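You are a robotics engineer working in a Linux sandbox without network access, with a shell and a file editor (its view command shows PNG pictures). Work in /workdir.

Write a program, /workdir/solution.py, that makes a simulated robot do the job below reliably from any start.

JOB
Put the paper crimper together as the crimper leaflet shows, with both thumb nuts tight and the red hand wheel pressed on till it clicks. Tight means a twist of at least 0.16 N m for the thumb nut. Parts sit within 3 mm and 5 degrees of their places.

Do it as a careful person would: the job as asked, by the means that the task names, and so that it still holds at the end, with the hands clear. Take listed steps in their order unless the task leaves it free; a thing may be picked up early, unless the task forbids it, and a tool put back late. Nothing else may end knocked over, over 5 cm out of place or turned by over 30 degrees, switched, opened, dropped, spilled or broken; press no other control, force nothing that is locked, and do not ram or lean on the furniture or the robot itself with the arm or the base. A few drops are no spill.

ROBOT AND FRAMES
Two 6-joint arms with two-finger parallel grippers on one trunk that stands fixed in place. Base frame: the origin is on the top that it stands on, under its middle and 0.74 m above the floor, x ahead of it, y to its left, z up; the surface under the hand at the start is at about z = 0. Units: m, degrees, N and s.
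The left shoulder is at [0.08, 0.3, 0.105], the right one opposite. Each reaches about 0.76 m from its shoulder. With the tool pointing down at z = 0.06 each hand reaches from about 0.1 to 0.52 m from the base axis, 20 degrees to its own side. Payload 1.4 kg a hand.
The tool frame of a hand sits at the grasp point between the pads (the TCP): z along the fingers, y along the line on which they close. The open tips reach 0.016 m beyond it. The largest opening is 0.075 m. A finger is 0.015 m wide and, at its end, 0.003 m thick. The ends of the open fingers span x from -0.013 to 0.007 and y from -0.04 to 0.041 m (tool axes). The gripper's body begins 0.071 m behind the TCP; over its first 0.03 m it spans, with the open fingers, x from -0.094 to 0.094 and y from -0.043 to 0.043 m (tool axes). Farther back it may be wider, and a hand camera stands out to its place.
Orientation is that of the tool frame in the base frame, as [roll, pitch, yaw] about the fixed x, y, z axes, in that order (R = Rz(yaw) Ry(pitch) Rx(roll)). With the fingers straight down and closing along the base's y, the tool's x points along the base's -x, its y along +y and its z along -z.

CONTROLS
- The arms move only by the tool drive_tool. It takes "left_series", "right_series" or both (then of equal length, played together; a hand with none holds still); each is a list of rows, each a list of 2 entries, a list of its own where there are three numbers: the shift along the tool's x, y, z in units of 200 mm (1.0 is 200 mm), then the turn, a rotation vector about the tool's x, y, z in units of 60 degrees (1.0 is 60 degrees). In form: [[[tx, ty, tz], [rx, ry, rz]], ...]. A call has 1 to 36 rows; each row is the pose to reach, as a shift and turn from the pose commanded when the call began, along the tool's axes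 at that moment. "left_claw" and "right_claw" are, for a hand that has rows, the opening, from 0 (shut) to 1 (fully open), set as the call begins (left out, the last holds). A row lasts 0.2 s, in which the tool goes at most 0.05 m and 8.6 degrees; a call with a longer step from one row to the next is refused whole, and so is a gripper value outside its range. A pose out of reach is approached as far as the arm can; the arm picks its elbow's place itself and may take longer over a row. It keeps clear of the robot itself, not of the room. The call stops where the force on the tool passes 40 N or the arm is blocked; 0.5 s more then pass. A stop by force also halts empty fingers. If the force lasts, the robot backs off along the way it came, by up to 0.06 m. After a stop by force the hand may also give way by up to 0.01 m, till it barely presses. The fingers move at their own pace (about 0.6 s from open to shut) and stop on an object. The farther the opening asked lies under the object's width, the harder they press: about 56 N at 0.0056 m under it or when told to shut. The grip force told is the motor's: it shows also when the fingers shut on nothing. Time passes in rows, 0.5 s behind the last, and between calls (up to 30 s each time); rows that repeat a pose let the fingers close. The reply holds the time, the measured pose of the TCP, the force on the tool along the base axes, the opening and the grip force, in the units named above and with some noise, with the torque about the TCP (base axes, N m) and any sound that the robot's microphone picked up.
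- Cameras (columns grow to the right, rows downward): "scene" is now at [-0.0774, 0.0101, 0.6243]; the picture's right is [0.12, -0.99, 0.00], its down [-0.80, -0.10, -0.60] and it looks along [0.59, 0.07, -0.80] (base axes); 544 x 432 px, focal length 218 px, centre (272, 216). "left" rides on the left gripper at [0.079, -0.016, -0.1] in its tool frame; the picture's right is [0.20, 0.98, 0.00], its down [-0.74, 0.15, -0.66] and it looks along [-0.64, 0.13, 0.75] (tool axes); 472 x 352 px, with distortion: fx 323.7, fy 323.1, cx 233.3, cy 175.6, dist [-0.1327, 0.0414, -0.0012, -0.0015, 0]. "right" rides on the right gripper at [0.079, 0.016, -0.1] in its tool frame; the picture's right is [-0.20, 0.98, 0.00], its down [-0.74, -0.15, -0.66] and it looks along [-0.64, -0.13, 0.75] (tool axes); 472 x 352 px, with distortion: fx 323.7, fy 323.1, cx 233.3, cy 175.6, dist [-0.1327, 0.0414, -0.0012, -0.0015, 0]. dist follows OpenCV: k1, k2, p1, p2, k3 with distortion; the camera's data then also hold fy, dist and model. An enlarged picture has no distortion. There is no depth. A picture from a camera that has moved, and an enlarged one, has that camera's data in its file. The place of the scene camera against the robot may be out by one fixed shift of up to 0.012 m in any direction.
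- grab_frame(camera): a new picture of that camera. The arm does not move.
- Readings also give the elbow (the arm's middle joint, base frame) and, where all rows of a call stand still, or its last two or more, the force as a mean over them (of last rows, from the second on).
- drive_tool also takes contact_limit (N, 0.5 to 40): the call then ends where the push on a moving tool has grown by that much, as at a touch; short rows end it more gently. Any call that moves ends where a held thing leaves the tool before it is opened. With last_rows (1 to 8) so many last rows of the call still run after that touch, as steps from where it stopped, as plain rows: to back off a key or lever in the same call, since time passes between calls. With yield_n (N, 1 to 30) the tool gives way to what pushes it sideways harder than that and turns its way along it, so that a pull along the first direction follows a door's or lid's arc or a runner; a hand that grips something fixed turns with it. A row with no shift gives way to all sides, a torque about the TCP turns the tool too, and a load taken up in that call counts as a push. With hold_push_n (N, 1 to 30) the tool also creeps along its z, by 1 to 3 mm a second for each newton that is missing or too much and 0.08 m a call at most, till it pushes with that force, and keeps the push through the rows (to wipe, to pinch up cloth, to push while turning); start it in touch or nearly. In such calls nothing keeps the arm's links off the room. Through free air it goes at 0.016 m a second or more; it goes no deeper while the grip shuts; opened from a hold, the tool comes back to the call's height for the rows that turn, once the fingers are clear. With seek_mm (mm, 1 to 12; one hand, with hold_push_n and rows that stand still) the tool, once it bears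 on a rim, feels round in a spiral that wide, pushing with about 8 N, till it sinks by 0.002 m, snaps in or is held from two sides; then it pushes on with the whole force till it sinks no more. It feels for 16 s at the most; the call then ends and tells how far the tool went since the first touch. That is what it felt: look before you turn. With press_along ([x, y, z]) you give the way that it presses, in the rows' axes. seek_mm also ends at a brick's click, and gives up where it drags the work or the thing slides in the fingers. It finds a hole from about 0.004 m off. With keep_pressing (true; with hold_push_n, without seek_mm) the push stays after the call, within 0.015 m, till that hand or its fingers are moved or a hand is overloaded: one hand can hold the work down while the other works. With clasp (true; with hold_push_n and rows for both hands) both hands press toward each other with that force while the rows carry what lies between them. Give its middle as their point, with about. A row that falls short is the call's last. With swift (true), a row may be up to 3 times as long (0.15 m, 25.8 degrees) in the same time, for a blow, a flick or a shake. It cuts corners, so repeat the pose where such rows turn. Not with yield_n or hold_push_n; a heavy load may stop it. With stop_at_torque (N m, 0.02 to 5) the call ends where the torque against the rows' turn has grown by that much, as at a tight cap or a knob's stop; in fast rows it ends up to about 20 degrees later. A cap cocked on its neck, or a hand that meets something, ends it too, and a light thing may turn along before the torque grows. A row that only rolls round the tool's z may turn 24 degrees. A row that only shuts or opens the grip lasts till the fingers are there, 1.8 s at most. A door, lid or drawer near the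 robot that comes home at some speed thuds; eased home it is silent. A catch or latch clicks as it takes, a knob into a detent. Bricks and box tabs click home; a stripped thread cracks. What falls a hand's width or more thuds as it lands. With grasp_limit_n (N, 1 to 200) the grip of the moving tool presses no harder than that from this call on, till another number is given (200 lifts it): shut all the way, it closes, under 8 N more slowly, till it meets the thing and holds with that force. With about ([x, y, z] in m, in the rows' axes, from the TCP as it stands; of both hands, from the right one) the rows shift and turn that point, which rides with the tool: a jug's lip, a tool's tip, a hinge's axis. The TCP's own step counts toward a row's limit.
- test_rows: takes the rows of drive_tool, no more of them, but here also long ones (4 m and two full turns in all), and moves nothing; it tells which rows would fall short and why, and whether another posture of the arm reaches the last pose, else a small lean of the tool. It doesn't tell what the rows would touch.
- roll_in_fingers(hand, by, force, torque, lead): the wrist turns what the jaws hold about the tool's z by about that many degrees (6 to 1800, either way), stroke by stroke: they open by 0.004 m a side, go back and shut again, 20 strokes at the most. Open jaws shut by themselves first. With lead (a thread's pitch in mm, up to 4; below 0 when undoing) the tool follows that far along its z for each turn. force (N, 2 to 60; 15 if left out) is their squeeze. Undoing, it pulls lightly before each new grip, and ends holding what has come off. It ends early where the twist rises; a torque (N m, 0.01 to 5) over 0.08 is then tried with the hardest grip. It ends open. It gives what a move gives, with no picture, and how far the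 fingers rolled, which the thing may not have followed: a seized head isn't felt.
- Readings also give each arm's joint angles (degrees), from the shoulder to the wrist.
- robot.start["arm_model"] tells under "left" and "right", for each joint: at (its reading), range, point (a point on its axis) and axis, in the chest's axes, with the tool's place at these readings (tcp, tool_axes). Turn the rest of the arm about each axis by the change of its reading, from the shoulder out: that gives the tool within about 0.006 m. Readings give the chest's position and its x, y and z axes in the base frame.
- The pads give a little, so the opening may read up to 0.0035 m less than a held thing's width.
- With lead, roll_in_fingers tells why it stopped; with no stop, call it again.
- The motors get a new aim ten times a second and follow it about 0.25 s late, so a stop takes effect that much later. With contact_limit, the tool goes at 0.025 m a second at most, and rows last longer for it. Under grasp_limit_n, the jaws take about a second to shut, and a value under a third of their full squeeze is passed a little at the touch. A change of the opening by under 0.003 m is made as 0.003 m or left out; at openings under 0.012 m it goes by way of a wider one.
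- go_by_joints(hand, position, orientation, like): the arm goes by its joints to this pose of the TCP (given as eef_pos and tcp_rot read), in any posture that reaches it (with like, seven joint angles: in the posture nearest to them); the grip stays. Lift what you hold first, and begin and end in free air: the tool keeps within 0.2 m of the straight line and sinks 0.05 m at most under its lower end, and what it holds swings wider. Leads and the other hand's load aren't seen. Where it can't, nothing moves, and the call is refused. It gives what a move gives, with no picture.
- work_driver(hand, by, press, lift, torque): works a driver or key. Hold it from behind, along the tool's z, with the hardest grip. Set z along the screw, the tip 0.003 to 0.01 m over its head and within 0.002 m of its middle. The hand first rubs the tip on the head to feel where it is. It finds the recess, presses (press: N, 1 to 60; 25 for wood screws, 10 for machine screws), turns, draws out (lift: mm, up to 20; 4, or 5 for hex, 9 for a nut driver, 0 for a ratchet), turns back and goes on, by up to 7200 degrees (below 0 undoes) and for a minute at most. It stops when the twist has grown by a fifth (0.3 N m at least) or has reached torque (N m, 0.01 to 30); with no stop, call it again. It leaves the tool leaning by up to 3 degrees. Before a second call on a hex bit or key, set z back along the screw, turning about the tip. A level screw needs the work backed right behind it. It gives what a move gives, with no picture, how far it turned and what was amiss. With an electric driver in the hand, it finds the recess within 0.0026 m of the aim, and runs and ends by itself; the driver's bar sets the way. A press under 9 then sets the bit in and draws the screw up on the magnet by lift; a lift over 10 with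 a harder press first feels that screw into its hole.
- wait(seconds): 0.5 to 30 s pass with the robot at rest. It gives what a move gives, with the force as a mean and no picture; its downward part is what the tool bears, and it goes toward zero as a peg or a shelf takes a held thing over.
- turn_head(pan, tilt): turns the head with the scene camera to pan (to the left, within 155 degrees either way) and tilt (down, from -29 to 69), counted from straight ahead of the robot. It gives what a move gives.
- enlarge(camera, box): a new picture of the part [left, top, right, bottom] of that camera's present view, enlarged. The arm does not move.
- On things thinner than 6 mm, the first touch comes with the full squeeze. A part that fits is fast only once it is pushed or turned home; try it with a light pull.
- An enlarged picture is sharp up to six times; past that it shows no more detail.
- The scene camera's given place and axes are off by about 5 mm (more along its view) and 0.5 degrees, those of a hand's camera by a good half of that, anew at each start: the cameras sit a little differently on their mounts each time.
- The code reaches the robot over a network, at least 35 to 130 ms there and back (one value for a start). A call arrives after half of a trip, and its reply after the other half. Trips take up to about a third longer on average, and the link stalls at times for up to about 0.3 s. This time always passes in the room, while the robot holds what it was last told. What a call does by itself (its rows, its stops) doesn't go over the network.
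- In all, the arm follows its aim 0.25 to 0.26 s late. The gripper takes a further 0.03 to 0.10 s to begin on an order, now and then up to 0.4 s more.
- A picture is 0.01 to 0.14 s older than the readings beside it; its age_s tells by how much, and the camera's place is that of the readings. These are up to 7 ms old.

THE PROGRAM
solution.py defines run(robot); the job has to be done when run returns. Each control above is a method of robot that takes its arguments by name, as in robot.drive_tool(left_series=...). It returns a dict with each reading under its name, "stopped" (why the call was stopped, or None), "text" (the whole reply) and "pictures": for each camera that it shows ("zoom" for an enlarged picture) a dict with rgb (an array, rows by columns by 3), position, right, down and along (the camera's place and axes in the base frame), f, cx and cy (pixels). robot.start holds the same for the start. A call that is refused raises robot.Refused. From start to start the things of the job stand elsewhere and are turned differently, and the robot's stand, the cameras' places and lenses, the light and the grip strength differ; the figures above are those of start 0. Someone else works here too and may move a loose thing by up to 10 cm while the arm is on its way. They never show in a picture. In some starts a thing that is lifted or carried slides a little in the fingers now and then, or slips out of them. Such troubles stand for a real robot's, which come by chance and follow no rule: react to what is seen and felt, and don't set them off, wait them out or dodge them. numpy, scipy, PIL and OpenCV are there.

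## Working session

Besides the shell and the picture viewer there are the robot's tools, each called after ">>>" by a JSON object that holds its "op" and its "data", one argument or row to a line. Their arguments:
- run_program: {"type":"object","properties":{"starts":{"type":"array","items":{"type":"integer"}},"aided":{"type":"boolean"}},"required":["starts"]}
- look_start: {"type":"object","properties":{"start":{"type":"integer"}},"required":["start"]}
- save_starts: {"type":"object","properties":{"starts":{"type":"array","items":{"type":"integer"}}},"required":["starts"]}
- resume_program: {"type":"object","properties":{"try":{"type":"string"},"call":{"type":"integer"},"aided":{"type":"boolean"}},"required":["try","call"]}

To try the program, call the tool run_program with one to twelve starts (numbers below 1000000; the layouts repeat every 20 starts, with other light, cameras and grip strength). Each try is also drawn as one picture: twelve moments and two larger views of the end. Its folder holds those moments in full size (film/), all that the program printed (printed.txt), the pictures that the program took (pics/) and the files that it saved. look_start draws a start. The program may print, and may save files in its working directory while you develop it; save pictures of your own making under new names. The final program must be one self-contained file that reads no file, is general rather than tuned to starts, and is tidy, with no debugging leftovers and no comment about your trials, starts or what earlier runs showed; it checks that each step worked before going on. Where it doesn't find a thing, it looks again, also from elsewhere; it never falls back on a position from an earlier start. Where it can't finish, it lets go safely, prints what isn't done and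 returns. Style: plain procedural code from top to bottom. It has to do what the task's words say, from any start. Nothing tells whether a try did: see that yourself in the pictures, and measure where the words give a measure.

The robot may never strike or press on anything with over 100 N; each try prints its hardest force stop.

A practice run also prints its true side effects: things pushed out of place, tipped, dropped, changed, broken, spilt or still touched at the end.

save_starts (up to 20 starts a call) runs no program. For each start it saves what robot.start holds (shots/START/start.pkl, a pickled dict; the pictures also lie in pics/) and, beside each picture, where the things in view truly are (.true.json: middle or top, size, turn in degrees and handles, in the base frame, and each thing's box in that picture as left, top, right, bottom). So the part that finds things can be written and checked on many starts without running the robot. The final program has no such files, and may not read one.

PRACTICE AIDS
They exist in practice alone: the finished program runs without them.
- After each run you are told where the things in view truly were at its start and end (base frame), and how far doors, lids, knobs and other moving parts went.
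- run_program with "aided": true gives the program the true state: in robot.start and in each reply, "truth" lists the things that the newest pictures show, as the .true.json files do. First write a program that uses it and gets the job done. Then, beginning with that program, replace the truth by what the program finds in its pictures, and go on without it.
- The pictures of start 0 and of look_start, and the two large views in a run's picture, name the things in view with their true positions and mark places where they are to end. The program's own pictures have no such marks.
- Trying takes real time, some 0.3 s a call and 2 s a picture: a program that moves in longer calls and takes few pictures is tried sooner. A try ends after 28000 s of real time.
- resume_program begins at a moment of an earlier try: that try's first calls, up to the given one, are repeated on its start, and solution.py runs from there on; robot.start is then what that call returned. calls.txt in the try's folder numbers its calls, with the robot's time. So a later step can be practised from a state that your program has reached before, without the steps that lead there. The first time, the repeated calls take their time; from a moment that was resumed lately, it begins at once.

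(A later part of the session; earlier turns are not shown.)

```bash
cd /workdir && cat src/25*.py src/30*.py src/40*.py src/50*.py
```

```text
# ---------------------------------------------------------------- the parts and the leaflet's steps

def hand_axes(heading, pitch):
    """Fingers down and the camera looking toward the heading; pitch leans the fingers that way."""
    return turn(Z, heading) @ turn(Y, 180 - pitch)


def grips(heading, width, reaches, floor, cost=0.0, aside=0):
    """Tool poses on a part: the tips reach past its middle, or a point aside along its y, but not below the floor (mm)."""
    out = []
    for pitch in range(-180, 180, 5):
        axes = hand_axes(heading, pitch)
        for k, reach in enumerate(reaches):
            tip = reach * axes[:, 2] + aside * Y
            tip[2] = max(tip[2], floor + 5.5 * abs(np.sin(pitch * DEG)))
            out.append(Record(pose=pose((tip - 16 * axes[:, 2]) * MM, axes), width=width * MM, cost=cost + k))
    return out


def make_part(name, form, holds, rests=(), twins=(), round_about=np.zeros(3), tilts=()):
    """Rests are the further ways in which it can lie, first on its side; twins are the turns that leave it the same.

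    Set down at one of the tilts, it still rights itself.
    """
    node = frame(np.eye(4))
    return Record(name=name, form=form, frame=node, thing=(form, node), grips=holds, round_about=round_about,
                  rests=[np.eye(3), *rests], twins=np.array([pose(axes=R) for R in (np.eye(3), *twins)]),
                  tilts=(0, *tilts), radius=np.linalg.norm(form.corners, axis=1).max(), known=False, placed=False)


def make_parts():
    half_turn, over = [turn(Z, 180)], [turn(X, 90), turn(X, 180)]
    lobes, knurls = [turn(Y, 22.5 * k) for k in range(1, 16)], [turn(Z, 15 * k) for k in range(1, 24)]
    roller = grips(90, 27, (8, 4), -8) + grips(-90, 27, (8, 4), -8)
    block = grips(0, 14, (5, 2), -4.2) + grips(90, 46, (5, 3, 1, -1), -4.2, cost=2)
    plate = [grip for aside in (0, 30, -30) for grip in grips(90, 50, (6, 1.5), -6, abs(aside) / 5, aside)]
    wheel = grips(90, 39, (8, 5), -8) + grips(-90, 39, (8, 5), -8)
    return ([make_part("driving roller", DRIVER, roller, round_about=Y),
             make_part("idler roller", IDLER, roller, twins=half_turn, round_about=Y),
             make_part("bridge plate", PLATE, plate, twins=half_turn),
             make_part("hand wheel", WHEEL, wheel, [turn(X, -90), turn(X, 90), turn(Y, 11)], lobes, Y, (14, -14))]
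            + [make_part("pressure block", BLOCK, block, over + [turn(Y, 38)], half_turn, tilts=(7, -7)) for _ in SIDES]
            + [make_part("thumb nut", NUT, grips(0, 26, (4, 2), -4), over, knurls, Z, (14, -14)) for _ in SIDES])


def step_of(label, name, seat, key, entry, pitches, shift, tilt, stop=0, way=-Z):
    """A part goes along the way to its seat. Over the last mm, the entry, it fits closely, first at the key point.

    It slides as far as the stop; the rest takes a thread or a press. The pitches are the hand's least, best and
    greatest one there; shift and tilt tell how well the part must be in line.
    """
    return Record(label=label, name=name, seat=np.array(seat) * MM, key=np.array(key) * MM, entry=entry * MM, stop=stop * MM, way=way,
                  pitches=pitches, tolerance=spread(shift, tilt), twin=np.eye(4), part=None)


def make_steps():
    posts, close = [("left", 1), ("right", -1)], (0.35, 0.35, 2)
    return ([step_of(name, name, (0, 0, z), (0, 0, 0), 105.5 - z, (0, 25, 45), (0.9, 0.45, 2), (0.9, 30, 0.8))
             for name, z in (("driving roller", 45.6), ("idler roller", 72.6))]
            + [step_of(side + " pressure block", "pressure block", (0, 55 * s, 98.7), (17 * s, 0, -5), STUD_TOP - 93.7,
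                       (-50, 12, 64), close, (2, 1.5, 1.5)) for side, s in posts]
            + [step_of("bridge plate", "bridge plate", (0, 0, 107), (0, 0, -3), STUD_TOP - 104, (0, 20, 45), close, (0.8, 1.5, 0.3))]
            + [step_of(side + " thumb nut", "thumb nut", (17 * s, 55 * s, 117), (0, 0, -7), STUD_TOP - 110,
                       (15, 18, 25), close, (1.5, 1.5, 30), 6) for side, s in posts]
            + [step_of("hand wheel", "hand wheel", (0, -77, 45.6), (0, 10, 0), 14, (35, 55, 65), (0.35, 2, 0.35), (1.2, 30, 1.2), 3, Y)])


# ---------------------------------------------------------------- pictures and fitting shapes to them

CONTRAST = np.array([[0.58, 0.58, 0.58], [1.4, -1.4, 0], [0.8, 0.8, -1.6]], np.float32)


def ramp(x, low, high):
    return np.clip((x - low) / (high - low), 0, 1)


def camera_pose(picture):
    u, _, v = np.linalg.svd(np.c_[picture["right"], picture["down"], picture["along"]])
    return pose(picture["position"], u @ v)


def make_view(picture, node, mat_colour, robot=()):
    """A picture made ready for fitting; robot lists the robot's own shapes that may stand in its way."""
    rgb = cv2.GaussianBlur(picture["rgb"].astype(np.float32), (0, 0), 0.8)
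    logs = np.log(rgb + 6)
    chroma = np.dstack([logs[..., 0] - logs[..., 1], logs[..., 2] - logs[..., 1], logs.mean(2)])
    view = Record(rgb=rgb, chroma=chroma, frame=node, f=picture["f"], size=np.array(rgb.shape[1::-1]), robot=list(robot),
                  centre=np.array([picture["cx"], picture["cy"]], float))
    sort_colours(view, mat_colour)
    return view


def sort_colours(view, mat_colour):
    """Maps of how much each pixel looks like each material, judged against the cutting mat's colour."""
    red, blue, light = np.moveaxis(view.chroma - np.float32(mat_colour), 2, 0)
    warm, teal = ramp(red, 0.07, 0.14), ramp(-red, 0.1, 0.24)
    brass = warm * ramp(-blue - 0.6 * red, 0.1, 0.24)
    crimson = ramp(red + 0.5 * blue, 0.5, 0.68)
    dark = np.maximum(warm * ramp(-light, 0.15, 0.5), 0.5 * (1 - teal) * ramp(-light, 0.7, 1)) * (1 - brass) * (1 - crimson)
    pale = warm * ramp(blue - 0.3 * red, -0.22, -0.14) * ramp(light, -0.5, -0.2) * (1 - crimson)
    view.tints = [teal, (1 - warm) * (1 - teal), warm, pale, brass, crimson, dark]


def pixels(view, points):
    """Where points, given in the camera's frame, appear."""
    return view.centre + view.f * points[..., :2] / np.maximum(points[..., 2:], 1e-3)


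def project(view, points):
    return pixels(view, carry(inverse(world(view.frame)), points))


def in_view(view, uv, margin=0):
    return ((uv > margin) & (uv < view.size - margin)).all(-1)


def sample(image, uv, smooth=cv2.INTER_LINEAR):
    uv = (uv - 0.5).astype(np.float32)
    return cv2.remap(image, uv[..., 0], uv[..., 1], smooth, borderMode=cv2.BORDER_REPLICATE)


def outline(view, thing, others):
    """The thing's visible edge points: in space, in the picture, their outward normals, and which are on its rim."""
    form, node = thing
    camera = world(view.frame)
    T = inverse(camera) @ world(node)
    p = carry(T, form.edges[:, :3])
    along, n1, n2, out = (form.edges[:, k:k + 3] @ T[:3, :3].T for k in (3, 6, 9, 12))
    facing, bend = -(np.stack([n1, n2]) * unit(p)).sum(2), (n1 * n2).sum(1)
    front1, front2 = facing > 0
    uv = pixels(view, p)
    keep = np.where((bend < 0.9) | (bend > 0.9999), facing.max(0) > form.graze, front1 != front2)
    keep &= (p[:, 2] > 0.02) & in_view(view, uv, 4) & (np.abs((unit(p) * along).sum(1)) < 0.97)
    p, along, out, uv, rim = p[keep], along[keep], out[keep], uv[keep], (front1 != front2)[keep]
    across = unit(np.cross(p, along))
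    across *= np.where((across * out).sum(1) < 0, -1, 1)[:, None]
    step = across * p[:, 2:] * 3 / view.f
    eye, others = camera[:3, 3], [other for other in others + view.robot if other[0] is not form or other[1] is not node]
    covered = hidden(carry(camera, np.vstack([p - step, p + step]) * 0.985), eye, others).reshape(2, -1).any(0)
    keep = ~covered & ~hidden(carry(camera, p), eye, [thing])
    rim &= ~hidden(carry(camera, 3 * (p + step)), eye, [thing])
    return Record(view=view, thing=thing, points=p[keep], uv=uv[keep], normal=unit(across[keep, :2]), rim=rim[keep])


def picture_motion(line, nodes):
    """How the outline's points move in the picture as each frame steps along and about its own axes."""
    view, p = line.view, line.points
    to_camera = inverse(world(view.frame))
    rates = np.zeros((len(p), 3, 6 * len(nodes)))
    for k, node in enumerate(nodes):
        sign = rides_on(line.thing[1], node) - rides_on(view.frame, node)
        T = to_camera @ world(node)
        for i in range(3):
            rates[:, :, 6 * k + i] = sign * T[:3, i]
            rates[:, :, 6 * k + 3 + i] = sign * np.cross(T[:3, i], p - T[:3, 3])
    depth = p[:, 2, None, None]
    return view.f * (rates[:, :2] - p[:, :2, None] / depth * rates[:, 2:]) / depth


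def edge_peaks(line, reach):
    """Along each normal, the places of colour steps and how well each suits the thing."""
    s = np.arange(-reach - 3, reach + 3.01, 0.5)
    across = line.uv[:, None] + s[None, :, None] * line.normal[:, None]
    sideways = 1.3 * line.normal[:, None, ::-1] * [1, -1]
    colour = sum(sample(line.view.rgb, across + k * sideways, cv2.INTER_CUBIC) for k in (-1, 0, 1)) / 3
    tint = np.maximum(sample(line.view.tints[line.thing[0].tint], across), line.thing[0].sheen)
    step = np.linalg.norm((colour[:, 6:-4] - colour[:, 4:-6]) @ CONTRAST.T, axis=2)
    a, b, c = step[:, :-2], step[:, 1:-1], step[:, 2:]
    places = s[6:-6] + 0.5 * np.clip(0.5 * (a - c) / np.minimum(a - 2 * b + c, -1e-6), -1, 1)
    strength = np.minimum(b / (colour[:, 6:-6].mean(2) + 25) / 0.12, 1)
    inside, outside = np.maximum(tint[:, :-12], tint[:, 2:-10]), np.minimum(tint[:, 12:], tint[:, 10:-2])
    worth = ((b >= a) & (b > c)) * strength * inside * (1 - 0.6 * outside * line.rim[:, None])
    best = np.argsort(-worth * (1 - 0.3 * np.abs(places) / reach), axis=1)[:, :4]
    return np.take_along_axis(places, best, 1), np.take_along_axis(worth, best, 1)


def spread(shift, tilt):
    """Standard deviations of a frame along (mm) and about (degrees) its own axes."""
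    return np.r_[np.broadcast_to(shift, 3) * MM, np.broadcast_to(tilt, 3) * DEG]


def sliding(shift, yaw):
    """The spread of a thing that stays flat on the table."""
    return spread((shift, shift, 0.01), (0.01, 0.01, yaw))


def rough_fit(views, things, others, free):
    """Random search for the poses of the free frames at which the outlines lie on their materials' borders."""
    nodes, scale = [node for node, _ in free], np.concatenate([sd for _, sd in free])
    random = np.random.default_rng(0)
    mean, cover = np.zeros(len(scale)), np.eye(len(scale))
    lines = [outline(view, thing, others) for view in views for thing in things]
    probes = []
    for line in lines:
        k = np.flatnonzero(line.rim)
        k = k[::len(k) // 150 + 1]
        if len(k):
            probes.append((line, k, picture_motion(line, nodes)[k] * scale))
    for count in (4000, 1500, 1000, 700, 500, 500) if probes else ():
        tries = random.multivariate_normal(mean, cover, count)
        score = -0.3 * (tries ** 2).sum(1)
        for line, k, rates in probes:
            uv = line.uv[k] + np.einsum("nij,tj->tni", rates, tries)
            width = np.clip(0.4 * uv.std(0).mean(), 2.5, 0.004 * line.view.f / line.points[:, 2].mean() + 2)
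            tint = cv2.GaussianBlur(line.view.tints[line.thing[0].tint], (0, 0), width / 2)
            contrast = sample(tint, uv - width * line.normal[k]) - sample(tint, uv + width * line.normal[k])
            score += (contrast * in_view(line.view, uv)).sum(1)
        order = np.argsort(-score)[:60]
        weights = 0.93 ** np.arange(60)
        mean, cover = weights @ tries[order] / weights.sum(), 1.3 * np.cov(tries[order].T, aweights=weights) + 0.1 * cover
    for node, step in zip(nodes, (mean * scale).reshape(-1, 6)):
        node.pose = own_step(node.pose, step)


def fit(views, things, others, free, rough=False, rounds=(9, 5, 3), coarse=None):
    """Corrects the free frames, given as (frame, spread), till the things' edges lie on those in the views.

    The first round uses the coarse views alone, if any are named. Returns the covariance that is left.
    """
    nodes, stiffness = [node for node, _ in free], 1 / np.concatenate([sd for _, sd in free]) ** 2
    before, normal = [node.pose for node in nodes], np.diag(stiffness)
    if rough:
        rough_fit(views, things, others, free)
    for reach in rounds:
        used = coarse if coarse and reach == rounds[0] else views
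        lines = [outline(view, thing, others) for view in used for thing in things]
        lines = [line for line in lines if len(line.uv)]
        if not lines:
            break
        places, worth = (np.vstack(x) for x in zip(*(edge_peaks(line, reach) for line in lines)))
        rates = np.vstack([np.einsum("ni,nij->nj", line.normal, picture_motion(line, nodes)) for line in lines])
        noise = np.concatenate([0.8 + 0.4 * MM * line.view.f / line.points[:, 2] for line in lines])
        moved = np.concatenate([own_gap(T, node.pose) for T, node in zip(before, nodes)])
        step = np.zeros(len(moved))
        for width in np.geomspace(reach / 2, max(reach / 6, 0.8), 7):
            likely = worth * np.exp(-0.5 * ((places - (rates @ step)[:, None]) / width) ** 2)
            total = likely.sum(1) + 1e-9
            weight = total / (total + 0.3) / noise ** 2
            target = (likely * places).sum(1) / total
            normal = rates.T @ (rates * weight[:, None]) + np.diag(stiffness)
            step = np.linalg.solve(normal, rates.T @ (weight * target) - stiffness * moved)
        for node, part in zip(nodes, step.reshape(-1, 6)):
            node.pose = own_step(node.pose, part)
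    return np.linalg.inv(normal)


def support(views, things, others):
    """The share of the things' edges that the views bear out, and the number of edge points in sight."""
    found = []
    for line in (outline(view, thing, others) for view in views for thing in things):
        if len(line.uv):
            slack = 1.2 + 0.5 * MM * line.view.f / line.points[:, 2:]
            places, worth = edge_peaks(line, 5)
            found += list(np.minimum((worth * (np.abs(places) < slack)).max(1) / 0.35, 1))
    return (np.mean(found) if found else 0.0), len(found)


# ---------------------------------------------------------------- the arms' kinematics (angles in radians)

JOINTS = [0, 1, 3, 4, 5, 6]


def chain_of(start, name):
    model, chest = start["arm_model"][name], pose(start["chest position"], np.transpose(start["chest axes"]))
    at, limits, points, axes = (np.array(model[key], float)[JOINTS] for key in ("at", "range", "point", "axis"))
    u, _, v = np.linalg.svd(np.transpose(model["tool_axes"]))
    points, axes = carry(chest, points), unit(axes @ chest[:3, :3].T)
    wrist = points[5] + axes[5] * (axes[5] @ (points[4] - points[5]))
    return Record(at=at * DEG, limits=limits * DEG, points=points, axes=axes, wrist=wrist, tool=chest @ pose(model["tcp"], u @ v))


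def forward(chain, q):
    """The tool's pose and the joints' axes and points at these joint angles."""
    T, axes, points = np.eye(4), [], []
    for axis, point, by in zip(chain.axes, chain.points, q - chain.at):
        axes.append(T[:3, :3] @ axis)
        points.append(carry(T, point))
        R = spin(axis * by)
        T = T @ pose(point - R @ point, R)
    return T @ chain.tool, np.array(axes), np.array(points)


def tool_rates(chain, q):
    """Shift and turn of the tool for a unit turn of each joint."""
    T, axes, points = forward(chain, q)
    return np.vstack([np.cross(axes, T[:3, 3] - points).T, axes.T])


def swing(axis, a, b):
    return np.arctan2(np.linalg.det([axis, a, b]), a @ b - (a @ axis) * (b @ axis))


def joints_for(chain, T):
    """Joint angles that bring the tool to this pose, elbow up, or None where it is too far."""
    (a1, level, _, _, a5, a6), (p1, p2, p3, p4, _, _) = chain.axes, chain.points
    move = T @ inverse(chain.tool)
    q1 = swing(a1, chain.wrist - p1, carry(move, chain.wrist) - p1)
    back = spin(-q1 * a1)
    move = pose(p1 - back @ p1, back) @ move
    R = move[:3, :3]
    pitch = swing(level, np.cross(level, a6), np.cross(level, R @ a6))
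    q5 = swing(a5, a6, spin(-pitch * level) @ R @ a6)
    q6 = swing(a6, a5, spin(-q5 * a5) @ spin(-pitch * level) @ R @ a5)
    reach = carry(move, chain.wrist) - spin(pitch * level) @ (chain.wrist - p4) - p2
    upper, fore = p3 - p2, p4 - p3
    bend = (reach @ reach - upper @ upper - fore @ fore) / (2 * np.linalg.norm(upper) * np.linalg.norm(fore))
    if abs(bend) > 1:
        return None
    q3 = np.arccos(bend) - swing(level, upper, fore)
    q2 = swing(level, upper + spin(q3 * level) @ fore, reach)
    middle = chain.limits.mean(1)
    return (chain.at + [q1, q2, q3, pitch - q2 - q3, q5, q6] - middle + np.pi) % (2 * np.pi) - np.pi + middle


def leeway(chain, q):
    """Degrees to the nearest joint limit."""
    return -90 if q is None else min((q - chain.limits[:, 0]).min(), (chain.limits[:, 1] - q).min()) / DEG


# ---------------------------------------------------------------- where a hand truly is

FULL_OPENING = 75 * MM
PLAY = np.array([0.16, 0, 0, 0, 0.11, 0.08]) * DEG
FRICTION = np.array([0.62, 1.15, 0.9, 0.9, 0.85, 0.77]) * DEG
STIFFNESS = np.array([80, 80, 80, 10, 10, 10])
JERK = np.array([0.15, 0.25, 0.2, 0.15, 0.15, 0.15]) * DEG
WANDER = np.array([0.12, 0.1, 0.1, 0.15, 0.12, 0.15]) * DEG


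def read_pose(reading, name):
    return pose(reading[name + "_eef_pos"], Rotation.from_euler("xyz", reading[name + "_tcp_rot"], degrees=True).as_matrix())


def make_arm(start, name):
    """The errors are those of the joints' zeros, of the arm's foot, of the tool and of the joints' passing give."""
    chain, T = chain_of(start, name), read_pose(start, name)
    tool, q = frame(T), joints_for(chain, T)
    doubt = np.r_[np.array([0.5, 0.5, 0.6, 4, 1.5, 2]) * DEG, spread(15, 0.7), spread(2, 0.4), WANDER]
    arm = Record(name=name, side=1 if name == "left" else -1, chain=chain, tool=tool, q=q, command=T, play=np.zeros(6),
                 lead=np.array([-FRICTION, FRICTION]), errors=np.zeros(24), doubt=np.diag(doubt ** 2), opening=FULL_OPENING,
                 camera=frame(inverse(T) @ camera_pose(start["pictures"][name]), tool), held=None, touching=False,
                 snags=[], jaws=[frame(pose(s * FULL_OPENING / 2 * Y), tool) for s in SIDES])
    arm.things = list(zip(FINGERS + KNUCKLES, arm.jaws * 2)) + [(PALMS[arm.side], tool), (LENS, arm.camera)]
    return arm


def hand_at(arm, T, opening):
    jaws = [frame(T @ pose(s * opening / 2 * Y)) for s in SIDES]
    return list(zip(FINGERS + KNUCKLES, jaws * 2)) + [(PALMS[arm.side], frame(T)), (LENS, frame(T @ arm.camera.pose))]


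def links(arm):
    """Rough shapes of the upper arm and the forearm."""
    _, axes, points = forward(arm.chain, arm.q)
    ways = [unit(points[j + 1] - points[j]) for j in (1, 2)]
    return [(LINK, frame(pose(points[j], np.c_[axes[j], np.cross(way, axes[j]), way]))) for j, way in zip((1, 2), ways)]


def foot_error(arm):
    return own_step(pose(arm.chain.points[0]), arm.errors[6:12]) @ pose(-arm.chain.points[0])


def joint_error(arm):
    return arm.errors[:6] + arm.errors[18:] + arm.play


def true_pose(arm, q):
    return own_step(foot_error(arm) @ forward(arm.chain, q + joint_error(arm))[0], arm.errors[12:18])


def readings_for(arm, T):
    """The joint readings at which the tool truly has this pose."""
    q = joints_for(arm.chain, inverse(foot_error(arm)) @ T @ inverse(own_step(np.eye(4), arm.errors[12:18])))
    return None if q is None else q - joint_error(arm)


def learn_pose(arm, cover):
    """Kalman step on the arm's errors from the tool's pose as pictures have just corrected it, with its covariance."""
    seen, before = arm.tool.pose, arm.errors
    axes = np.kron(np.eye(2), seen[:3, :3])
    arm.doubt[18:, 18:] += arm.touching * np.diag(4 * WANDER) ** 2
    noise = 3 * axes @ cover[:6, :6] @ axes.T + np.diag(spread(0.08, 0.04) ** 2)
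    for _ in range(3):
        T = true_pose(arm, arm.q)
        joints, foot = tool_rates(arm.chain, arm.q + joint_error(arm)), np.eye(6)
        foot[:3, 3:] = np.cross(np.eye(3), T[:3, 3] - arm.chain.points[0]).T
        rates = np.hstack([joints, foot, np.kron(np.eye(2), T[:3, :3]), joints])
        gain = arm.doubt @ rates.T @ np.linalg.inv(rates @ arm.doubt @ rates.T + noise)
        arm.errors = before + gain @ (gap(T, seen) + rates @ (arm.errors - before))
    arm.doubt = arm.doubt - gain @ rates @ arm.doubt


def take_reading(arm, reading):
    q = joints_for(arm.chain, read_pose(reading, arm.name))
    kept = np.r_[np.ones(18), np.exp(-np.abs(q - arm.q) / (2 * DEG))]
    arm.errors = arm.errors * kept
    arm.doubt = arm.doubt * np.outer(kept, kept) + np.diag(np.r_[np.full(18, 1e-9), WANDER ** 2 * (1.1 - kept[18:] ** 2)])
    arm.play = np.clip(arm.play - (q - arm.q), -PLAY, PLAY)
    arm.q, arm.opening, arm.reading = q, reading[arm.name + "_grip_width"], read_pose(reading, arm.name)
    arm.tool.pose = true_pose(arm, q)
    for s, jaw in zip(SIDES, arm.jaws):
        jaw.pose = pose(s * arm.opening / 2 * Y)


# ---------------------------------------------------------------- moving against the joints' friction

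def call(cell, control, **arguments):
    reply = getattr(cell.robot, control)(**arguments)
    if "left_eef_pos" in reply:
        for arm in cell.arms:
            take_reading(arm, reply)
    cell.clicked |= any(sound in reply.get("text", "") for sound in ("snap", "click"))
    return reply


def rows_for(arm, aims):
    """Rows from the present command; a turn that passes half a circle goes on the same way round."""
    rows, last = [], np.zeros(3)
    for T in aims:
        shift, tilt = own_gap(arm.command, T).reshape(2, 3)
        last = min(tilt, tilt - 2 * np.pi * unit(tilt), key=lambda vector: np.linalg.norm(vector - last))
        rows.append([list(shift / 0.2), list(last / DEG / 60)])
    return {arm.name + "_series": rows}


def drive(cell, arm, aims, **options):
    """Sends the commanded poses as rows and keeps track of the command; returns the last reply."""
    for first in range(0, len(aims), 36):
        reply = call(cell, "drive_tool", **rows_for(arm, aims[first:first + 36]), **options)
        arm.command = arm.reading if reply["stopped"] else aims[first:first + 36][-1]
        if reply["stopped"]:
            break
    return reply


def follow(cell, arm, path, pause=0, **options):
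    """After so many still rows, leads the joints through the readings, each ahead by its friction, and then slackens."""
    q, lead, way = arm.q, arm.lead.mean(0), np.zeros(6)
    aims = [q + lead] * pause
    for target in path:
        way = np.where(np.abs(target - q) > 0.02 * DEG, np.sign(target - q), way)
        q, lead = target, arm.lead.mean(0) + way * (arm.lead[1] - arm.lead[0]) / 2
        aims.append(q + lead)
    aims += [q + lead] * 3 + [q + arm.lead.mean(0)]
    poses = [arm.command]
    for aim in aims:
        step = gap(poses[-1], forward(arm.chain, aim)[0])
        length = max(np.linalg.norm(step[:3]) / 0.045, np.linalg.norm(step[3:]) / (8 * DEG))
        count = int(length / (3 if options.get("swift") else 1)) + 1
        poses += [stepped(poses[-1], step * (k + 1) / count) for k in range(count)]
    reply = drive(cell, arm, poses[1:], **options)
    if not (arm.touching or reply["stopped"]):
        short = np.clip(q - arm.q, -0.6 * DEG, 0.6 * DEG) * (way != 0)
        arm.lead += short * np.where(np.outer([-1, 1], way) > 0, 0.6, 0.25)
        arm.lead = np.clip(arm.lead, np.array([-FRICTION, FRICTION]) - DEG, np.array([-FRICTION, FRICTION]) + DEG)
    return reply


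def between(arm, q0, q1, pace):
    """Readings from q0 to q1 that start and end softly, at about pace metres a row."""
    length = max(np.abs(q1 - q0).max() * 0.22, np.linalg.norm(gap(true_pose(arm, q0), true_pose(arm, q1))[:3]))
    count = int(1.4 * length / pace) + 1
    return [q0 + (q1 - q0) * (0.5 - 0.5 * np.cos(np.pi * (k + 1) / count)) for k in range(count)]


def slide(cell, arm, T, pace=0.008, **options):
    """Moves the tool in a straight line."""
    start = true_pose(arm, arm.q)
    step = gap(start, T)
    count = int(max(np.linalg.norm(step[:3]), 0.15 * np.linalg.norm(step[3:])) / pace) + 1
    path = [readings_for(arm, stepped(start, step * (k + 1) / count)) for k in range(count)]
    return follow(cell, arm, [within_limits(arm, q) for q in path if q is not None] or [arm.q], **options)


def within_limits(arm, q):
    return np.clip(q, arm.chain.limits[:, 0] + 2 * DEG, arm.chain.limits[:, 1] - 2 * DEG)


def key_rates(arm, key):
    """How a frame that rides on the tool moves, along its own axes, for a unit turn of each joint."""
    T, rates = true_pose(arm, arm.q), tool_rates(arm.chain, arm.q + joint_error(arm))
    rates[:3] += np.cross(rates[3:].T, T[:3, :3] @ key[:3, 3]).T
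    return np.kron(np.eye(2), (T @ key)[:3, :3].T) @ rates


def nudge(cell, arm, key, miss, tolerance):
    """Takes out a small miss with as few joints as will do, since each joint that moves jerks a little."""
    rates, miss, choices = key_rates(arm, key) / tolerance[:, None], miss / tolerance, []
    for bits in range(1, 64):
        used = (bits >> np.arange(6)) % 2 == 1
        A = rates * used
        by = np.linalg.solve(A.T @ A + np.eye(6) / (4 * DEG) ** 2, A.T @ miss)
        choices.append((((miss - A @ by) ** 2).sum() + 0.5 * ((A * JERK) ** 2).sum(), bits, by))
    return follow(cell, arm, [within_limits(arm, arm.q + min(choices)[2])])


def settle(cell, arm, key, goal, tolerance, tries=6):
    """Nudges till, going by the joints' readings, the key frame is at the goal."""
    for _ in range(tries):
        miss = own_gap(true_pose(arm, arm.q) @ key, goal)
        if (np.abs(miss) < tolerance).all() or nudge(cell, arm, key, miss, tolerance)["stopped"]:
            break


def lean(cell, arm, force):
    """Tenses the joints' springs till the tool, where something holds it, bears on that with this force."""
    q0 = joints_for(arm.chain, arm.command)
    q1 = arm.q + arm.lead.mean(0) + tool_rates(arm.chain, arm.q)[:3].T @ force / STIFFNESS
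    return drive(cell, arm, [forward(arm.chain, q0 + (q1 - q0) * min(1, k / 6))[0] for k in range(1, 9)])


def claw(arm, opening):
    return {arm.name + "_claw": float(np.clip(opening / FULL_OPENING, 0, 1))}


def set_opening(cell, arm, opening):
    drive(cell, arm, [arm.command] * 3, **claw(arm, opening))
```

```bash
cd /workdir && cat src/55*.py src/60*.py src/65*.py
```

```text
# ---------------------------------------------------------------- looking

def mat_colour_in(view, guess):
    """The cutting mat's colour: the cluster of pixels next to the guess, or the guess if too little mat shows."""
    colours, found = view.chroma[::3, ::3].reshape(-1, 3), np.array(guess)
    for _ in range(4):
        near = (np.abs(colours - found) < [0.07, 0.12, 0.6]).all(1)
        if near.mean() < 0.04:
            return np.array(guess)
        found = np.median(colours[near], axis=0)
    return found if (np.abs(found - guess) < [0.1, 0.13, 1]).all() else np.array(guess)


def photo(cell, arm=None, points=None):
    """A view from a hand's camera, or else the scene camera, enlarged so far as still to show the points."""
    name, node = (arm.name, arm.camera) if arm else ("scene", cell.eye)
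    lens = cell.lenses[name]
    middle, half = lens.size / 2, lens.size / 2
    if points is not None:
        uv = pixels(lens, carry(inverse(world(node)), points))
        half = lens.size / 2 * np.clip(((uv.max(0) - uv.min(0)) / lens.size).max(), 1 / 6, 1)
        middle = np.clip((uv.max(0) + uv.min(0)) / 2, half, lens.size - half)
    corners = [int(round(v)) for v in np.r_[middle - half, middle + half]]
    picture = call(cell, "enlarge", camera=name, box=corners)["pictures"]["zoom"]
    robot = [thing for other in cell.arms for thing in (other.things[:-1] if other is arm else other.things + links(other))]
    view = make_view(picture, node, cell.mat_colour, robot)
    lens.mat_colour = mat_colour_in(view, lens.mat_colour)
    sort_colours(view, lens.mat_colour)
    return view


def around(point, radius):
    return np.asarray(point) + radius * np.vstack([np.eye(3), -np.eye(3)])


def find_board(cell, picture):
    """Finds the board in the scene camera's picture and corrects that camera's pose by it."""
    view = make_view(picture, cell.eye, (0, 0, 0))
    grid = np.stack(np.meshgrid(np.arange(0.05, 0.65, 0.004), np.arange(-0.6, 0.6, 0.004), MAT_TOP * MM, indexing="ij"), -1)[:, :, 0]
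    colours = sample(view.chroma, project(view, grid))
    greenish = colours[(colours[..., 0] < 0.02) & (colours[..., 0] > -0.3) & (colours[..., 2] > 3.8)]
    cell.mat_colour = np.median(greenish, axis=0)
    sort_colours(view, cell.mat_colour)
    green, best = 1 - 2 * sample(view.tints[WARM], project(view, grid)), (-np.inf,)
    for yaw in range(-24, 25, 3):
        local = np.stack(np.meshgrid(*[np.arange(-80, 81) * 4 * MM] * 2, 0, indexing="ij"), -1)[:, :, 0] @ turn(Z, yaw)
        outside = np.maximum(np.abs(local[..., 0] - 32 * MM) - 125 * MM, np.abs(local[..., 1]) - 274 * MM)
        score = cv2.filter2D(green, -1, np.float32(np.where(outside < 0, 1, 0) - 2 * ((outside > 0) & (outside < 0.02))))
        best = max(best, (score.max(), yaw, tuple(grid.reshape(-1, 3)[score.argmax()] * [1, 1, 0])))
    cell.board.pose = pose(best[2], turn(Z, best[1]))
    for lens in cell.lenses.values():
        lens.mat_colour = cell.mat_colour
    views = [photo(cell, None, carry(cell.board.pose, form.edges[:, :3] * 1.25)) for form in (MAT, STAND)]
    fit(views, cell.fixture[:2], cell.fixture, [(cell.board, sliding(8, 3))], rough=True)
    for size in (1, 0.3):
        fit(views, cell.fixture, cell.fixture, [(cell.eye, size * spread(8, 0.6))])
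    cell.stand.pose, cell.stand.parent = cell.board.pose, None
    return support(views, cell.fixture[:1], cell.fixture)[0] > 0.5


def surroundings(cell):
    return cell.fixture + [part.thing for part in cell.parts if part.known]


def learn_mount(cell, arm):
    """Corrects the hand camera's place on its mount by the open fingers."""
    views = [photo(cell, arm), photo(cell, arm, box(-25, 8, -48, 48, -12, 18) @ arm.tool.pose[:3, :3].T + arm.tool.pose[:3, 3])]
    for view in views:
        view.tints[DARK] = ramp(np.percentile(view.chroma[..., 2], 75) - view.chroma[..., 2], 0.2, 0.5)
    fit(views, arm.things[:2], [], [(arm.camera, spread(3, 0.3))], rough=True)
    return min(support(views, [thing], [])[0] for thing in arm.things[:2]) > 0.5


def locate_hand(cell, arm):
    """Finds the hand's true pose from the stand and the board, however far off the arm's readings are."""
    views, others = [photo(cell, arm)], surroundings(cell)
    fit(views, cell.fixture[:2], others, [(arm.tool, spread(10, 2.8))], rough=True)
    cover = fit(views, cell.fixture, others, [(arm.tool, spread(2.5, 0.7))])
    share, count = support(views, cell.fixture[:1], others)
    if share > 0.6 and count > 60:
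        learn_pose(arm, cover)
    arm.tool.pose = true_pose(arm, arm.q)
    return share > 0.6 and count > 60


def make_cell(robot):
    start, board = robot.start, frame(np.eye(4))
    stand = frame(np.eye(4), board)
    lenses = {name: Record(f=p["f"], centre=np.array([p["cx"], p["cy"]]), size=np.array(p["rgb"].shape[1::-1]))
              for name, p in start["pictures"].items()}
    return Record(robot=robot, board=board, stand=stand, eye=frame(camera_pose(start["pictures"]["scene"])), lenses=lenses,
                  clicked=False, parts=make_parts(), arms=[make_arm(start, name) for name in ("left", "right")],
                  fixture=[(STAND, stand), (MAT, board), (STUDS, stand), (RAILS, board), (PEGS, board)],
                  room=[(RISERS, board), (CHOCKS, board), (BOARD, board), (TABLE, board), (LEAFLET, board),
                        (TRUNK, frame(np.eye(4)))])


# ---------------------------------------------------------------- finding the loose parts

def plane_grid(xs, ys, z):
    return np.stack(np.meshgrid(xs, ys, z, indexing="ij"), -1)[:, :, 0]


SURE, LIKELY = 0.82, 0.7
WORK_AREA = plane_grid(np.arange(-200, 168, 2.5), np.arange(-380, 381, 2.5), 20) * MM


def resting(part, axes, place):
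    """The part with these axes, lying on the level surface at this place."""
    return pose(place - (part.form.corners @ axes[2]).min() * Z, axes)


def on_ray(eye, point, height):
    return eye + (point - eye) * (height - eye[2]) / (point[..., 2:] - eye[2])


def likely_places(cell, view, part, bearers):
    """Places on the table or the bearers where the view shows a patch of the part's material that nothing accounts for."""
    grid, eye = carry(cell.board.pose, WORK_AREA), world(view.frame)[:3, 3]
    others = [thing for thing in surroundings(cell) + view.robot if not any(thing is bearer for bearer in bearers)]
    uv = project(view, grid)
    tint = sample(view.tints[part.form.tint], uv) * in_view(view, uv)
    covered = np.zeros(tint.shape, np.uint8)
    covered[tint > 0.05] = hidden(on_ray(eye, grid[tint > 0.05], 11 * MM), eye, others)
    tint *= 1 - cv2.dilate(covered, np.ones((3, 3)))
    width = 0.25 * np.sort(np.ptp(part.form.corners, axis=0))[1] / (2.5 * MM)
    patch = cv2.GaussianBlur(tint, (0, 0), width) - 0.7 * cv2.GaussianBlur(tint, (0, 0), 3 * width)
    places = []
    for _ in range(12):
        if patch.max() > 0.12:
            peak = grid.reshape(-1, 3)[patch.argmax()]
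            patch[np.linalg.norm(grid - peak, axis=2) < max(0.02, 0.5 * part.radius)] = 0
            ray = on_ray(eye, peak, np.arange(120, -2, -1)[:, None] * MM)
            place = ray[np.argmax(depth_outside(ray, bearers + [(BOARD, cell.board), (TABLE, cell.board)]) < 0.7 * MM)]
            if not bearers or place[2] > (MAT_TOP + 2) * MM:
                places.append(place)
    return places


def likely_poses(view, part, place, rest):
    """Poses of that rest near the place, with how well the outline of each fits the part's material; best first."""
    eye, found = world(view.frame)[:3, 3], []
    width = max(1.8 * MM * view.f / np.linalg.norm(place - eye), 1.5)
    tint = cv2.GaussianBlur(view.tints[part.form.tint], (0, 0), width / 2)
    reach = max(0.012, 0.45 * part.radius)
    shifts = plane_grid(*[np.arange(-reach, reach, 2 * MM)] * 2, 0).reshape(-1, 3)
    for yaw in np.arange(0, 1 if abs(rest[2] @ part.round_about) > 0.9 else 360, min(12, 0.4 / part.radius)):
        T = resting(part, turn(Z, yaw) @ rest, place)
        T[:3, 3] = on_ray(eye, place, T[2, 3])
        line = outline(view, (part.form, frame(T)), [])
        k = np.flatnonzero(line.rim)
        k = k[::len(k) // 90 + 1]
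        if len(k) > 10:
            uv = line.uv[k] + (project(view, T[:3, 3] + shifts) - project(view, T[:3, 3]))[:, None]
            score = (sample(tint, uv - width * line.normal[k]) - sample(tint, uv + width * line.normal[k])).mean(1)
            found.append((score.max(), shifted(T, shifts[score.argmax()])))
    return sorted(found, key=lambda item: -item[0])


def looseness(part, shift, tilt):
    """A part's spread. A turn about its own axis shows only on the lobed wheel; for the others it is left out."""
    return spread(shift, np.where(part.round_about, 7 if part.form is WHEEL else 1e-4, tilt))


def set_down(cell, part, eye):
    """Shifts the part a little along the line of sight, so that it bears on what is under it; tells whether it then does."""
    way, things = unit(part.frame.pose[:3, 3] - eye), obstacles(cell, part)
    shifts = np.arange(-12, 8.1, 1) * MM
    gaps = np.array([distance([(part.form, frame(shifted(part.frame.pose, by * way)))], things) for by in shifts])
    best = np.argmin((shifts / 5) ** 2 + gaps ** 2)
    part.frame.pose = shifted(part.frame.pose, shifts[best] * way)
    return abs(gaps[best]) < 2.5 * MM


def best_pose(view, part, place, others):
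    """Fits the most likely distinct poses of each rest and leaves the part at the best one; returns its support."""
    best = (0, part.frame.pose)
    for k, rest in enumerate(part.rests):
        tried = []
        for _, T in likely_poses(view, part, place, rest):
            if len(tried) < 3 and not any(np.abs(gap(T @ S, old)[3:]).max() < 20 * DEG for old in tried for S in part.twins):
                tried.append(T)
                level = frame(pose(T[:3, 3]))
                flat = (level, spread(4, (0.2, 0.2, 0.01 if abs(rest[2] @ part.round_about) > 0.9 else 7)))
                part.frame.pose, part.frame.parent = pose(axes=T[:3, :3]), level
                for free, doubt in ((flat, 0), ((part.frame, looseness(part, 3, 7)), 0.06)):
                    fit([view], [part.thing], others, [free], rounds=(12, 8, 5, 3))
                    part.frame.pose, part.frame.parent = world(part.frame), None
                    share, count = support([view], [part.thing], others)
                    score = share * min(count / 50, 1) - 0.03 * (k > 0) - doubt
                    best = max(best, (score, part.frame.pose), key=lambda item: item[0])
    part.frame.pose = best[1]
    return best[0]


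def face_by_bore(view, wheel, others):
    """The wheel's outline is the same either way round; its bore faces the camera only if a spot shows in its middle."""
    T, eye = wheel.frame.pose, world(view.frame)[:3, 3]
    facing = T[:3, 1] @ unit(eye - T[:3, 3])
    toward, away = [T, T @ pose(axes=turn(Z, 180))][::1 if facing > 0 else -1]
    circles = np.array([carry(toward, axle(radius, 10, 10)[:32]) for radius in (1.5, 3, 6, 8)])
    uv, others = project(view, circles), [thing for thing in others + view.robot if thing is not wheel.thing]
    if abs(facing) > 0.3 and in_view(view, uv).all() and not hidden(circles[2], eye, others).any():
        light = sample(view.chroma[..., 2], uv)
        contrast = np.abs(light - np.median(light[2:]))
        wheel.frame.pose = toward if contrast[:2].mean() > contrast[2:].mean() + 0.08 else away


def close_up(cell, arm, part, T):
    return photo(cell, arm, around(T[:3, 3], 1.4 * part.radius + 0.01))


def guesses(cell, view, part):
    """The likeliest poses of the part in a wide view, each with its place on the ground: on the table, then on the stand."""
    built = [other.thing for other in cell.parts if other.placed and other.form.tint != part.form.tint]
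    for bearers in ([], cell.fixture[:1] + built):
        found = []
        for place in likely_places(cell, view, part, bearers):
            poses = [item for rest in part.rests for item in likely_poses(view, part, place, rest) if item[0] > 0.15]
            found += [(*max(poses, key=lambda item: item[0]), place[2])] if poses else []
        for _, T, height in sorted(found, key=lambda item: -item[0])[:3]:
            yield T, on_ray(world(view.frame)[:3, 3], T[:3, 3], height)


def search(cell, part, view, arm=None, least=SURE):
    """Looks for the part in a wide view, then in enlarged ones; it is known if more than the least of its outline shows."""
    part.known = False
    others, found = surroundings(cell), None
    for T, place in guesses(cell, view, part):
        close = close_up(cell, arm, part, T)
        score = best_pose(close, part, place, others)
        if score > least and set_down(cell, part, world(view.frame)[:3, 3]):
            least, found = score, (part.frame.pose, close)
        if least > 0.88:
            break
    if found:
        part.frame.pose, part.known = found[0], True
        if part.form is WHEEL:
            part.frame.pose = max(found[0], found[0] @ pose(axes=turn(Z, 180)), key=lambda T: T[1, 1])
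            face_by_bore(found[1], part, others)
    return part.known


def shows_at(cell, part, T):
    """Whether the scene camera shows the part at about this pose, where it then is taken to be."""
    view, others, part.frame.pose = close_up(cell, None, part, T), surroundings(cell), T
    fit([view], [part.thing], others, [(part.frame, looseness(part, 0.5, 1))])
    share, count = support([view], [part.thing], others)
    part.known = share > SURE and count > 40
    return part.known


def survey(cell, wanted, least=SURE):
    """Brings the poses of the stand and the loose parts up to date, and searches for the wanted ones that are missing."""
    wide = photo(cell, None, carry(cell.board.pose, WORK_AREA.reshape(-1, 3)))
    for shift, yaw in ((10, 5), (45, 10), (20, 15)):
        if support([wide], cell.fixture[:1], surroundings(cell))[0] < 0.6:
            fit([wide], cell.fixture[:1], [], [(cell.stand, sliding(shift, yaw))], rough=True)
    close = photo(cell, None, carry(cell.stand.pose, STAND.corners * 1.2))
    fit([wide, close], cell.fixture, surroundings(cell), [(cell.board, sliding(1, 0.3)), (cell.stand, sliding(2, 1.5))])
    for part in cell.parts:
        if part.known and not part.placed:
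            before, (share, count) = part.frame.pose, support([wide], [part.thing], surroundings(cell))
            if share < 0.6 and count > 15 and not search(cell, part, wide):
                part.frame.pose, part.known = before, True
    for part in wanted:
        if not part.known:
            search(cell, part, wide, None, least)


# ---------------------------------------------------------------- planning grips

HOVER, GAP = 40 * MM, 4 * MM


def obstacles(cell, without=None):
    return cell.room + [thing for thing in surroundings(cell) if without is None or thing is not without.thing]


def hand_clearance(arm, T, opening, things):
    """The gap round the fingers, or round the bulky rest of the hand less a margin for its rough shape."""
    hand = hand_at(arm, T, opening)
    return min(distance(hand[:2], things), distance(hand[2:], things) - 4 * MM)


def make_route(poses, pitches, fine, doubt=0):
    """Poses that a part is to pass; fine work needs a good view, and doubt (mm) widens the margins.

    The ways found to hold the part there are remembered.
    """
    return Record(poses=poses, pitches=pitches, fine=fine, doubt=doubt, reached={}, cleared={})


def lift_route(T, doubt=0):
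    return make_route([shifted(T, share * HOVER * Z) for share in (0, 0.35, 1)], (-52, 15, 65), False, doubt)


def seat_of(cell, step, height=0.0):
    """The part's pose at this height before its seat."""
    return cell.stand.pose @ pose(step.seat - height * step.way) @ step.twin


def route_of(cell, step):
    """The part's way to its seat; a nut is also turned there, both ways."""
    poses = [seat_of(cell, step, height) for height in (0, step.entry / 2, step.entry + GAP, step.entry + 0.02)]
    turns = (25, -70) if step.name == "thumb nut" else ()
    return make_route(poses + [poses[0] @ pose(axes=turn(Z, by)) for by in turns], step.pitches, True)


def hold_cost(arm, route, hold, pitch):
    """How awkward it is to follow the route with the tool at this pose on the part.

    A hand that leans far back toward the robot sees little of the stand, and hides it from the scene camera.
    """
    T, slack = route.poses[0] @ hold, 90
    if route.fine and T[0, 2] > 0.72 or any(is_close(T, snag, 60, 14) for snag in arm.snags):
        return np.inf
    for P in route.poses:
        slack = min(slack, leeway(arm.chain, readings_for(arm, P @ hold)))
        if slack < 3 + 2 * route.doubt:
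            return np.inf
    return ((max(0, 15 - slack) / 6) ** 2 + (T[2, 1] / 0.25) ** 2 + ((pitch - route.pitches[1]) / (18 if route.fine else 33)) ** 2
            + 4 * np.linalg.norm(T[:3, 3] - arm.chain.points[0]))


def reached(arm, part, grip, route):
    """The part's twins, cheapest first, with which the arm follows the route in this grip."""
    if (arm.name, id(grip)) not in route.reached:
        up = route.poses[0][2] @ part.twins @ grip.pose
        pitches = np.arctan2(-up[:, 0], -up[:, 2]) / DEG
        fitting = (np.abs(up[:, 1]) < 0.7) & (pitches > route.pitches[0] - 1) & (pitches < route.pitches[2] + 1)
        ways = [(hold_cost(arm, route, S @ grip.pose, pitch), S) for S, pitch in zip(part.twins[fitting], pitches[fitting])]
        route.reached[arm.name, id(grip)] = sorted([way for way in ways if way[0] < np.inf], key=lambda way: way[0])
    return route.reached[arm.name, id(grip)]


def cleared(arm, part, grip, route, things):
    """The first of those twins, with the widest opening, at which the hand touches nothing."""
    ways = (Record(cost=cost + extra, twin=S, opening=grip.width + spare)
            for cost, S in reached(arm, part, grip, route) for extra, spare in enumerate((0.016, 0.011, 0.007))
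            if all(hand_clearance(arm, T @ S @ grip.pose, grip.width + spare, things) > (1 + route.doubt) * MM
                   for T in route.poses))
    if (arm.name, id(grip)) not in route.cleared:
        route.cleared[arm.name, id(grip)] = next(ways, None)
    return route.cleared[arm.name, id(grip)]


def plan(cell, part, start, goal):
    """The best arm and grip to take the part on the start route and lay it down on the goal route, or None."""
    things, options, best = obstacles(cell, part), [], None
    routes = sorted([start, goal], key=lambda route: np.ptp(route.pitches))
    for arm in cell.arms:
        for grip in part.grips:
            if all(route.cleared.get((arm.name, id(grip)), True) and reached(arm, part, grip, route) for route in routes):
                options.append((grip.cost + sum(reached(arm, part, grip, route)[0][0] for route in routes), arm, grip))
    for least, arm, grip in sorted(options, key=lambda option: option[0]):
        if best and least >= best.cost:
            break
        take = cleared(arm, part, grip, start, things)
        put = take and cleared(arm, part, grip, goal, things)
        if put and (not best or grip.cost + take.cost + put.cost < best.cost):
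            best = Record(cost=grip.cost + take.cost + put.cost, part=part, arm=arm, grip=grip, take=take, put=put,
                          start=start.poses[0], goal=goal.poses[0])
    return best


def free_spots(cell, part):
    """Open places on the mat or the table that the scene camera sees, the handiest first."""
    things, spots = obstacles(cell, part), []
    disc = np.vstack([prism(ring(radius, sides=24), 13, 13)[:24] for radius in range(0, int(min(part.radius / MM, 28)) + 7, 4)])
    for place in carry(cell.board.pose, plane_grid(np.arange(-170, 131, 20), np.arange(-240, 241, 20), 0).reshape(-1, 3) * MM):
        points = place + disc
        on_mat = depth_outside(points * [1, 1, 0.2], [(BOARD, cell.board)]) < 0
        if on_mat.all() == on_mat.any() and depth_outside(points, things).min() > 0:
            if not hidden(points, cell.eye.pose[:3, 3], things).any():
                room = min(depth_outside(place + (disc - disc.mean(0)) * 2 + 0.03 * Z, things).min(), 0.01)
                cost = 0.2 * (not on_mat.any()) + abs(place[1]) + abs(place[0] - 0.3) - 10 * room
                spots.append((cost, place + on_mat.any() * MAT_TOP * MM * Z))
    chosen = []
    for _, place in sorted(spots, key=lambda spot: spot[0]):
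        if all(np.linalg.norm(place - other) > 0.06 for other in chosen):
            chosen.append(place)
    return chosen[:14]


def stages_of(cell, part, rests):
    """For each free spot, rest and heading, routes to lay the part down by: level, or so little tilted that it rights itself."""
    things, stages = obstacles(cell, part), []
    for place, rest, yaw in product(free_spots(cell, part), rests, range(0, 360, 30)):
        poses = [resting(part, turn(Z, yaw) @ turn(X, tilt) @ rest, place) for tilt in part.tilts]
        if distance([(part.form, frame(shifted(poses[0], 4 * MM * Z)))], things) > 3 * MM:
            stages.append([lift_route(T, 1.5) for T in poses])
    return stages


def first_move(cell, part, start, goal, stages):
    """The first move on the way to the goal by one of each list of stages, or None."""
    if not stages:
        return plan(cell, part, start, goal)
    found = []
    for rank, routes in enumerate(stages[0]):
        way = next(filter(None, (plan(cell, part, start, route) for route in routes)), None)
        onward = way and first_move(cell, part, routes[0], goal, stages[1:])
        if onward:
            way.cost += onward.cost + 0.01 * rank
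            found.append(way)
        if len(found) >= 12 / len(stages) ** 3:
            break
    return min(found, key=lambda way: way.cost, default=None)


def choose(cell, step, parts):
    """The best move for one of these like parts: straight to the seat, or else to a handier pose on the table."""
    step.twin = np.eye(4)
    for part in parts:
        if has_entered(cell, step, part):
            goal = route_of(cell, step)
            part.frame.pose = min((part.frame.pose @ S for S in part.twins), key=lambda T: np.abs(gap(T, goal.poses[0])).sum())
            way = plan(cell, part, goal, goal)
            return way and Record(**dict(vars(way), start=part.frame.pose, direct=True))
    for count in range(3):
        ways = []
        for part in parts:
            stages = [stages_of(cell, part, rests) for rests in (part.rests[1:2], part.rests[:2])[2 - count:]]
            ways.append(first_move(cell, part, lift_route(part.frame.pose), route_of(cell, step), stages))
        if any(ways):
            return Record(**vars(min(filter(None, ways), key=lambda way: way.cost)), direct=count == 0)
    return None


# ---------------------------------------------------------------- travelling

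def other_arm(cell, arm):
    return next(other for other in cell.arms if other is not arm)


def way_clearance(cell, arm, path):
    """The gap round the hand and what it holds at each of the readings."""
    things = obstacles(cell, arm.held) + other_arm(cell, arm).things
    for q in path:
        T = true_pose(arm, q)
        load = [(arm.held.form, frame(T @ arm.held.frame.pose))] if arm.held else []
        yield distance(hand_at(arm, T, arm.opening) + load, things)


def arch(arm, q0, q1, height, pace):
    """Readings from q0 to q1, with the shoulder raised on the way so far as to keep the tool at this height."""
    path, span = [], np.abs(q1 - q0).max() + 1e-9
    for q in between(arm, q0, q1, pace):
        place, share = true_pose(arm, q)[:3, 3], np.abs(q - q0).max() / span
        rise = max(height - place[2], 0) * min(1, 4 * share, 4 * (1 - share))
        path.append(within_limits(arm, q - np.eye(6)[1] * rise / max(np.linalg.norm((place - arm.chain.points[0])[:2]), 0.2)))
    return path


def in_reach(cell, arm, path):
    """Whether the robot would follow these readings, which it doesn't where they come too near its body."""
    aims = [forward(arm.chain, q)[0] for q in path[::-1 - len(path) // 36][::-1]]
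    return "every row is in reach" in call(cell, "test_rows", **rows_for(arm, aims))["text"]


def clear_path(cell, arm, goal):
    """The readings of the lowest way to the goal that keeps clear, up, across and down, or None."""
    start, end = true_pose(arm, arm.q), readings_for(arm, goal)
    if end is None:
        return None
    ends = [arm.q, within_limits(arm, end)]
    needed, best = [min(room, 0.015) - 2 * MM for room in way_clearance(cell, arm, ends)], (-0.008, None)
    for height in (0, 0.08, 0.11, 0.14, 0.17, 0.2, 0.24):
        legs = [[readings_for(arm, shifted(T, rise * Z)) for rise in np.arange(height - T[2, 3], 0, -0.015)[::-1]]
                for T in (start, goal)]
        up, down = ([q] + [within_limits(arm, p) for p in leg if p is not None] for q, leg in zip(ends, legs))
        fine, path = (up[1:] + arch(arm, up[-1], down[-1], height, pace) + down[-2::-1] for pace in (0.015, 0.032))
        places = np.array([true_pose(arm, q)[:3, 3] for q in fine])
        limit = np.minimum(0.015, np.min([n + 0.15 * np.linalg.norm(places - T[:3, 3], axis=1)
                                          for n, T in zip(needed, (start, goal))], axis=0))
        worst = min(room - least for room, least in zip(way_clearance(cell, arm, fine), limit))
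        if worst > best[0] and in_reach(cell, arm, path):
            best = (worst, path)
        if best[0] >= 0:
            break
    return best[1]


def travel(cell, arm, goal, **options):
    """Takes the tool to the goal; tells whether it got there, and remembers a goal that the arm can't get to."""
    path = clear_path(cell, arm, goal)
    if path and follow(cell, arm, path, **options)["stopped"]:
        return False
    arrived = bool(path) and is_close(arm.tool.pose, goal, 20, 8)
    arm.snags += [goal] * (not arrived)
    return arrived


def forget_snags(cell):
    for arm in cell.arms:
        arm.snags = []


def park(cell, arm):
    goal = pose((0.28, 0.42 * arm.side, 0.15), hand_axes(25 * arm.side, 15))
    for _ in range(3):
        if is_close(arm.tool.pose, goal, 40, 20) or travel(cell, arm, goal):
            break
        slide(cell, arm, shifted(arm.tool.pose, 0.03 * Z))
```

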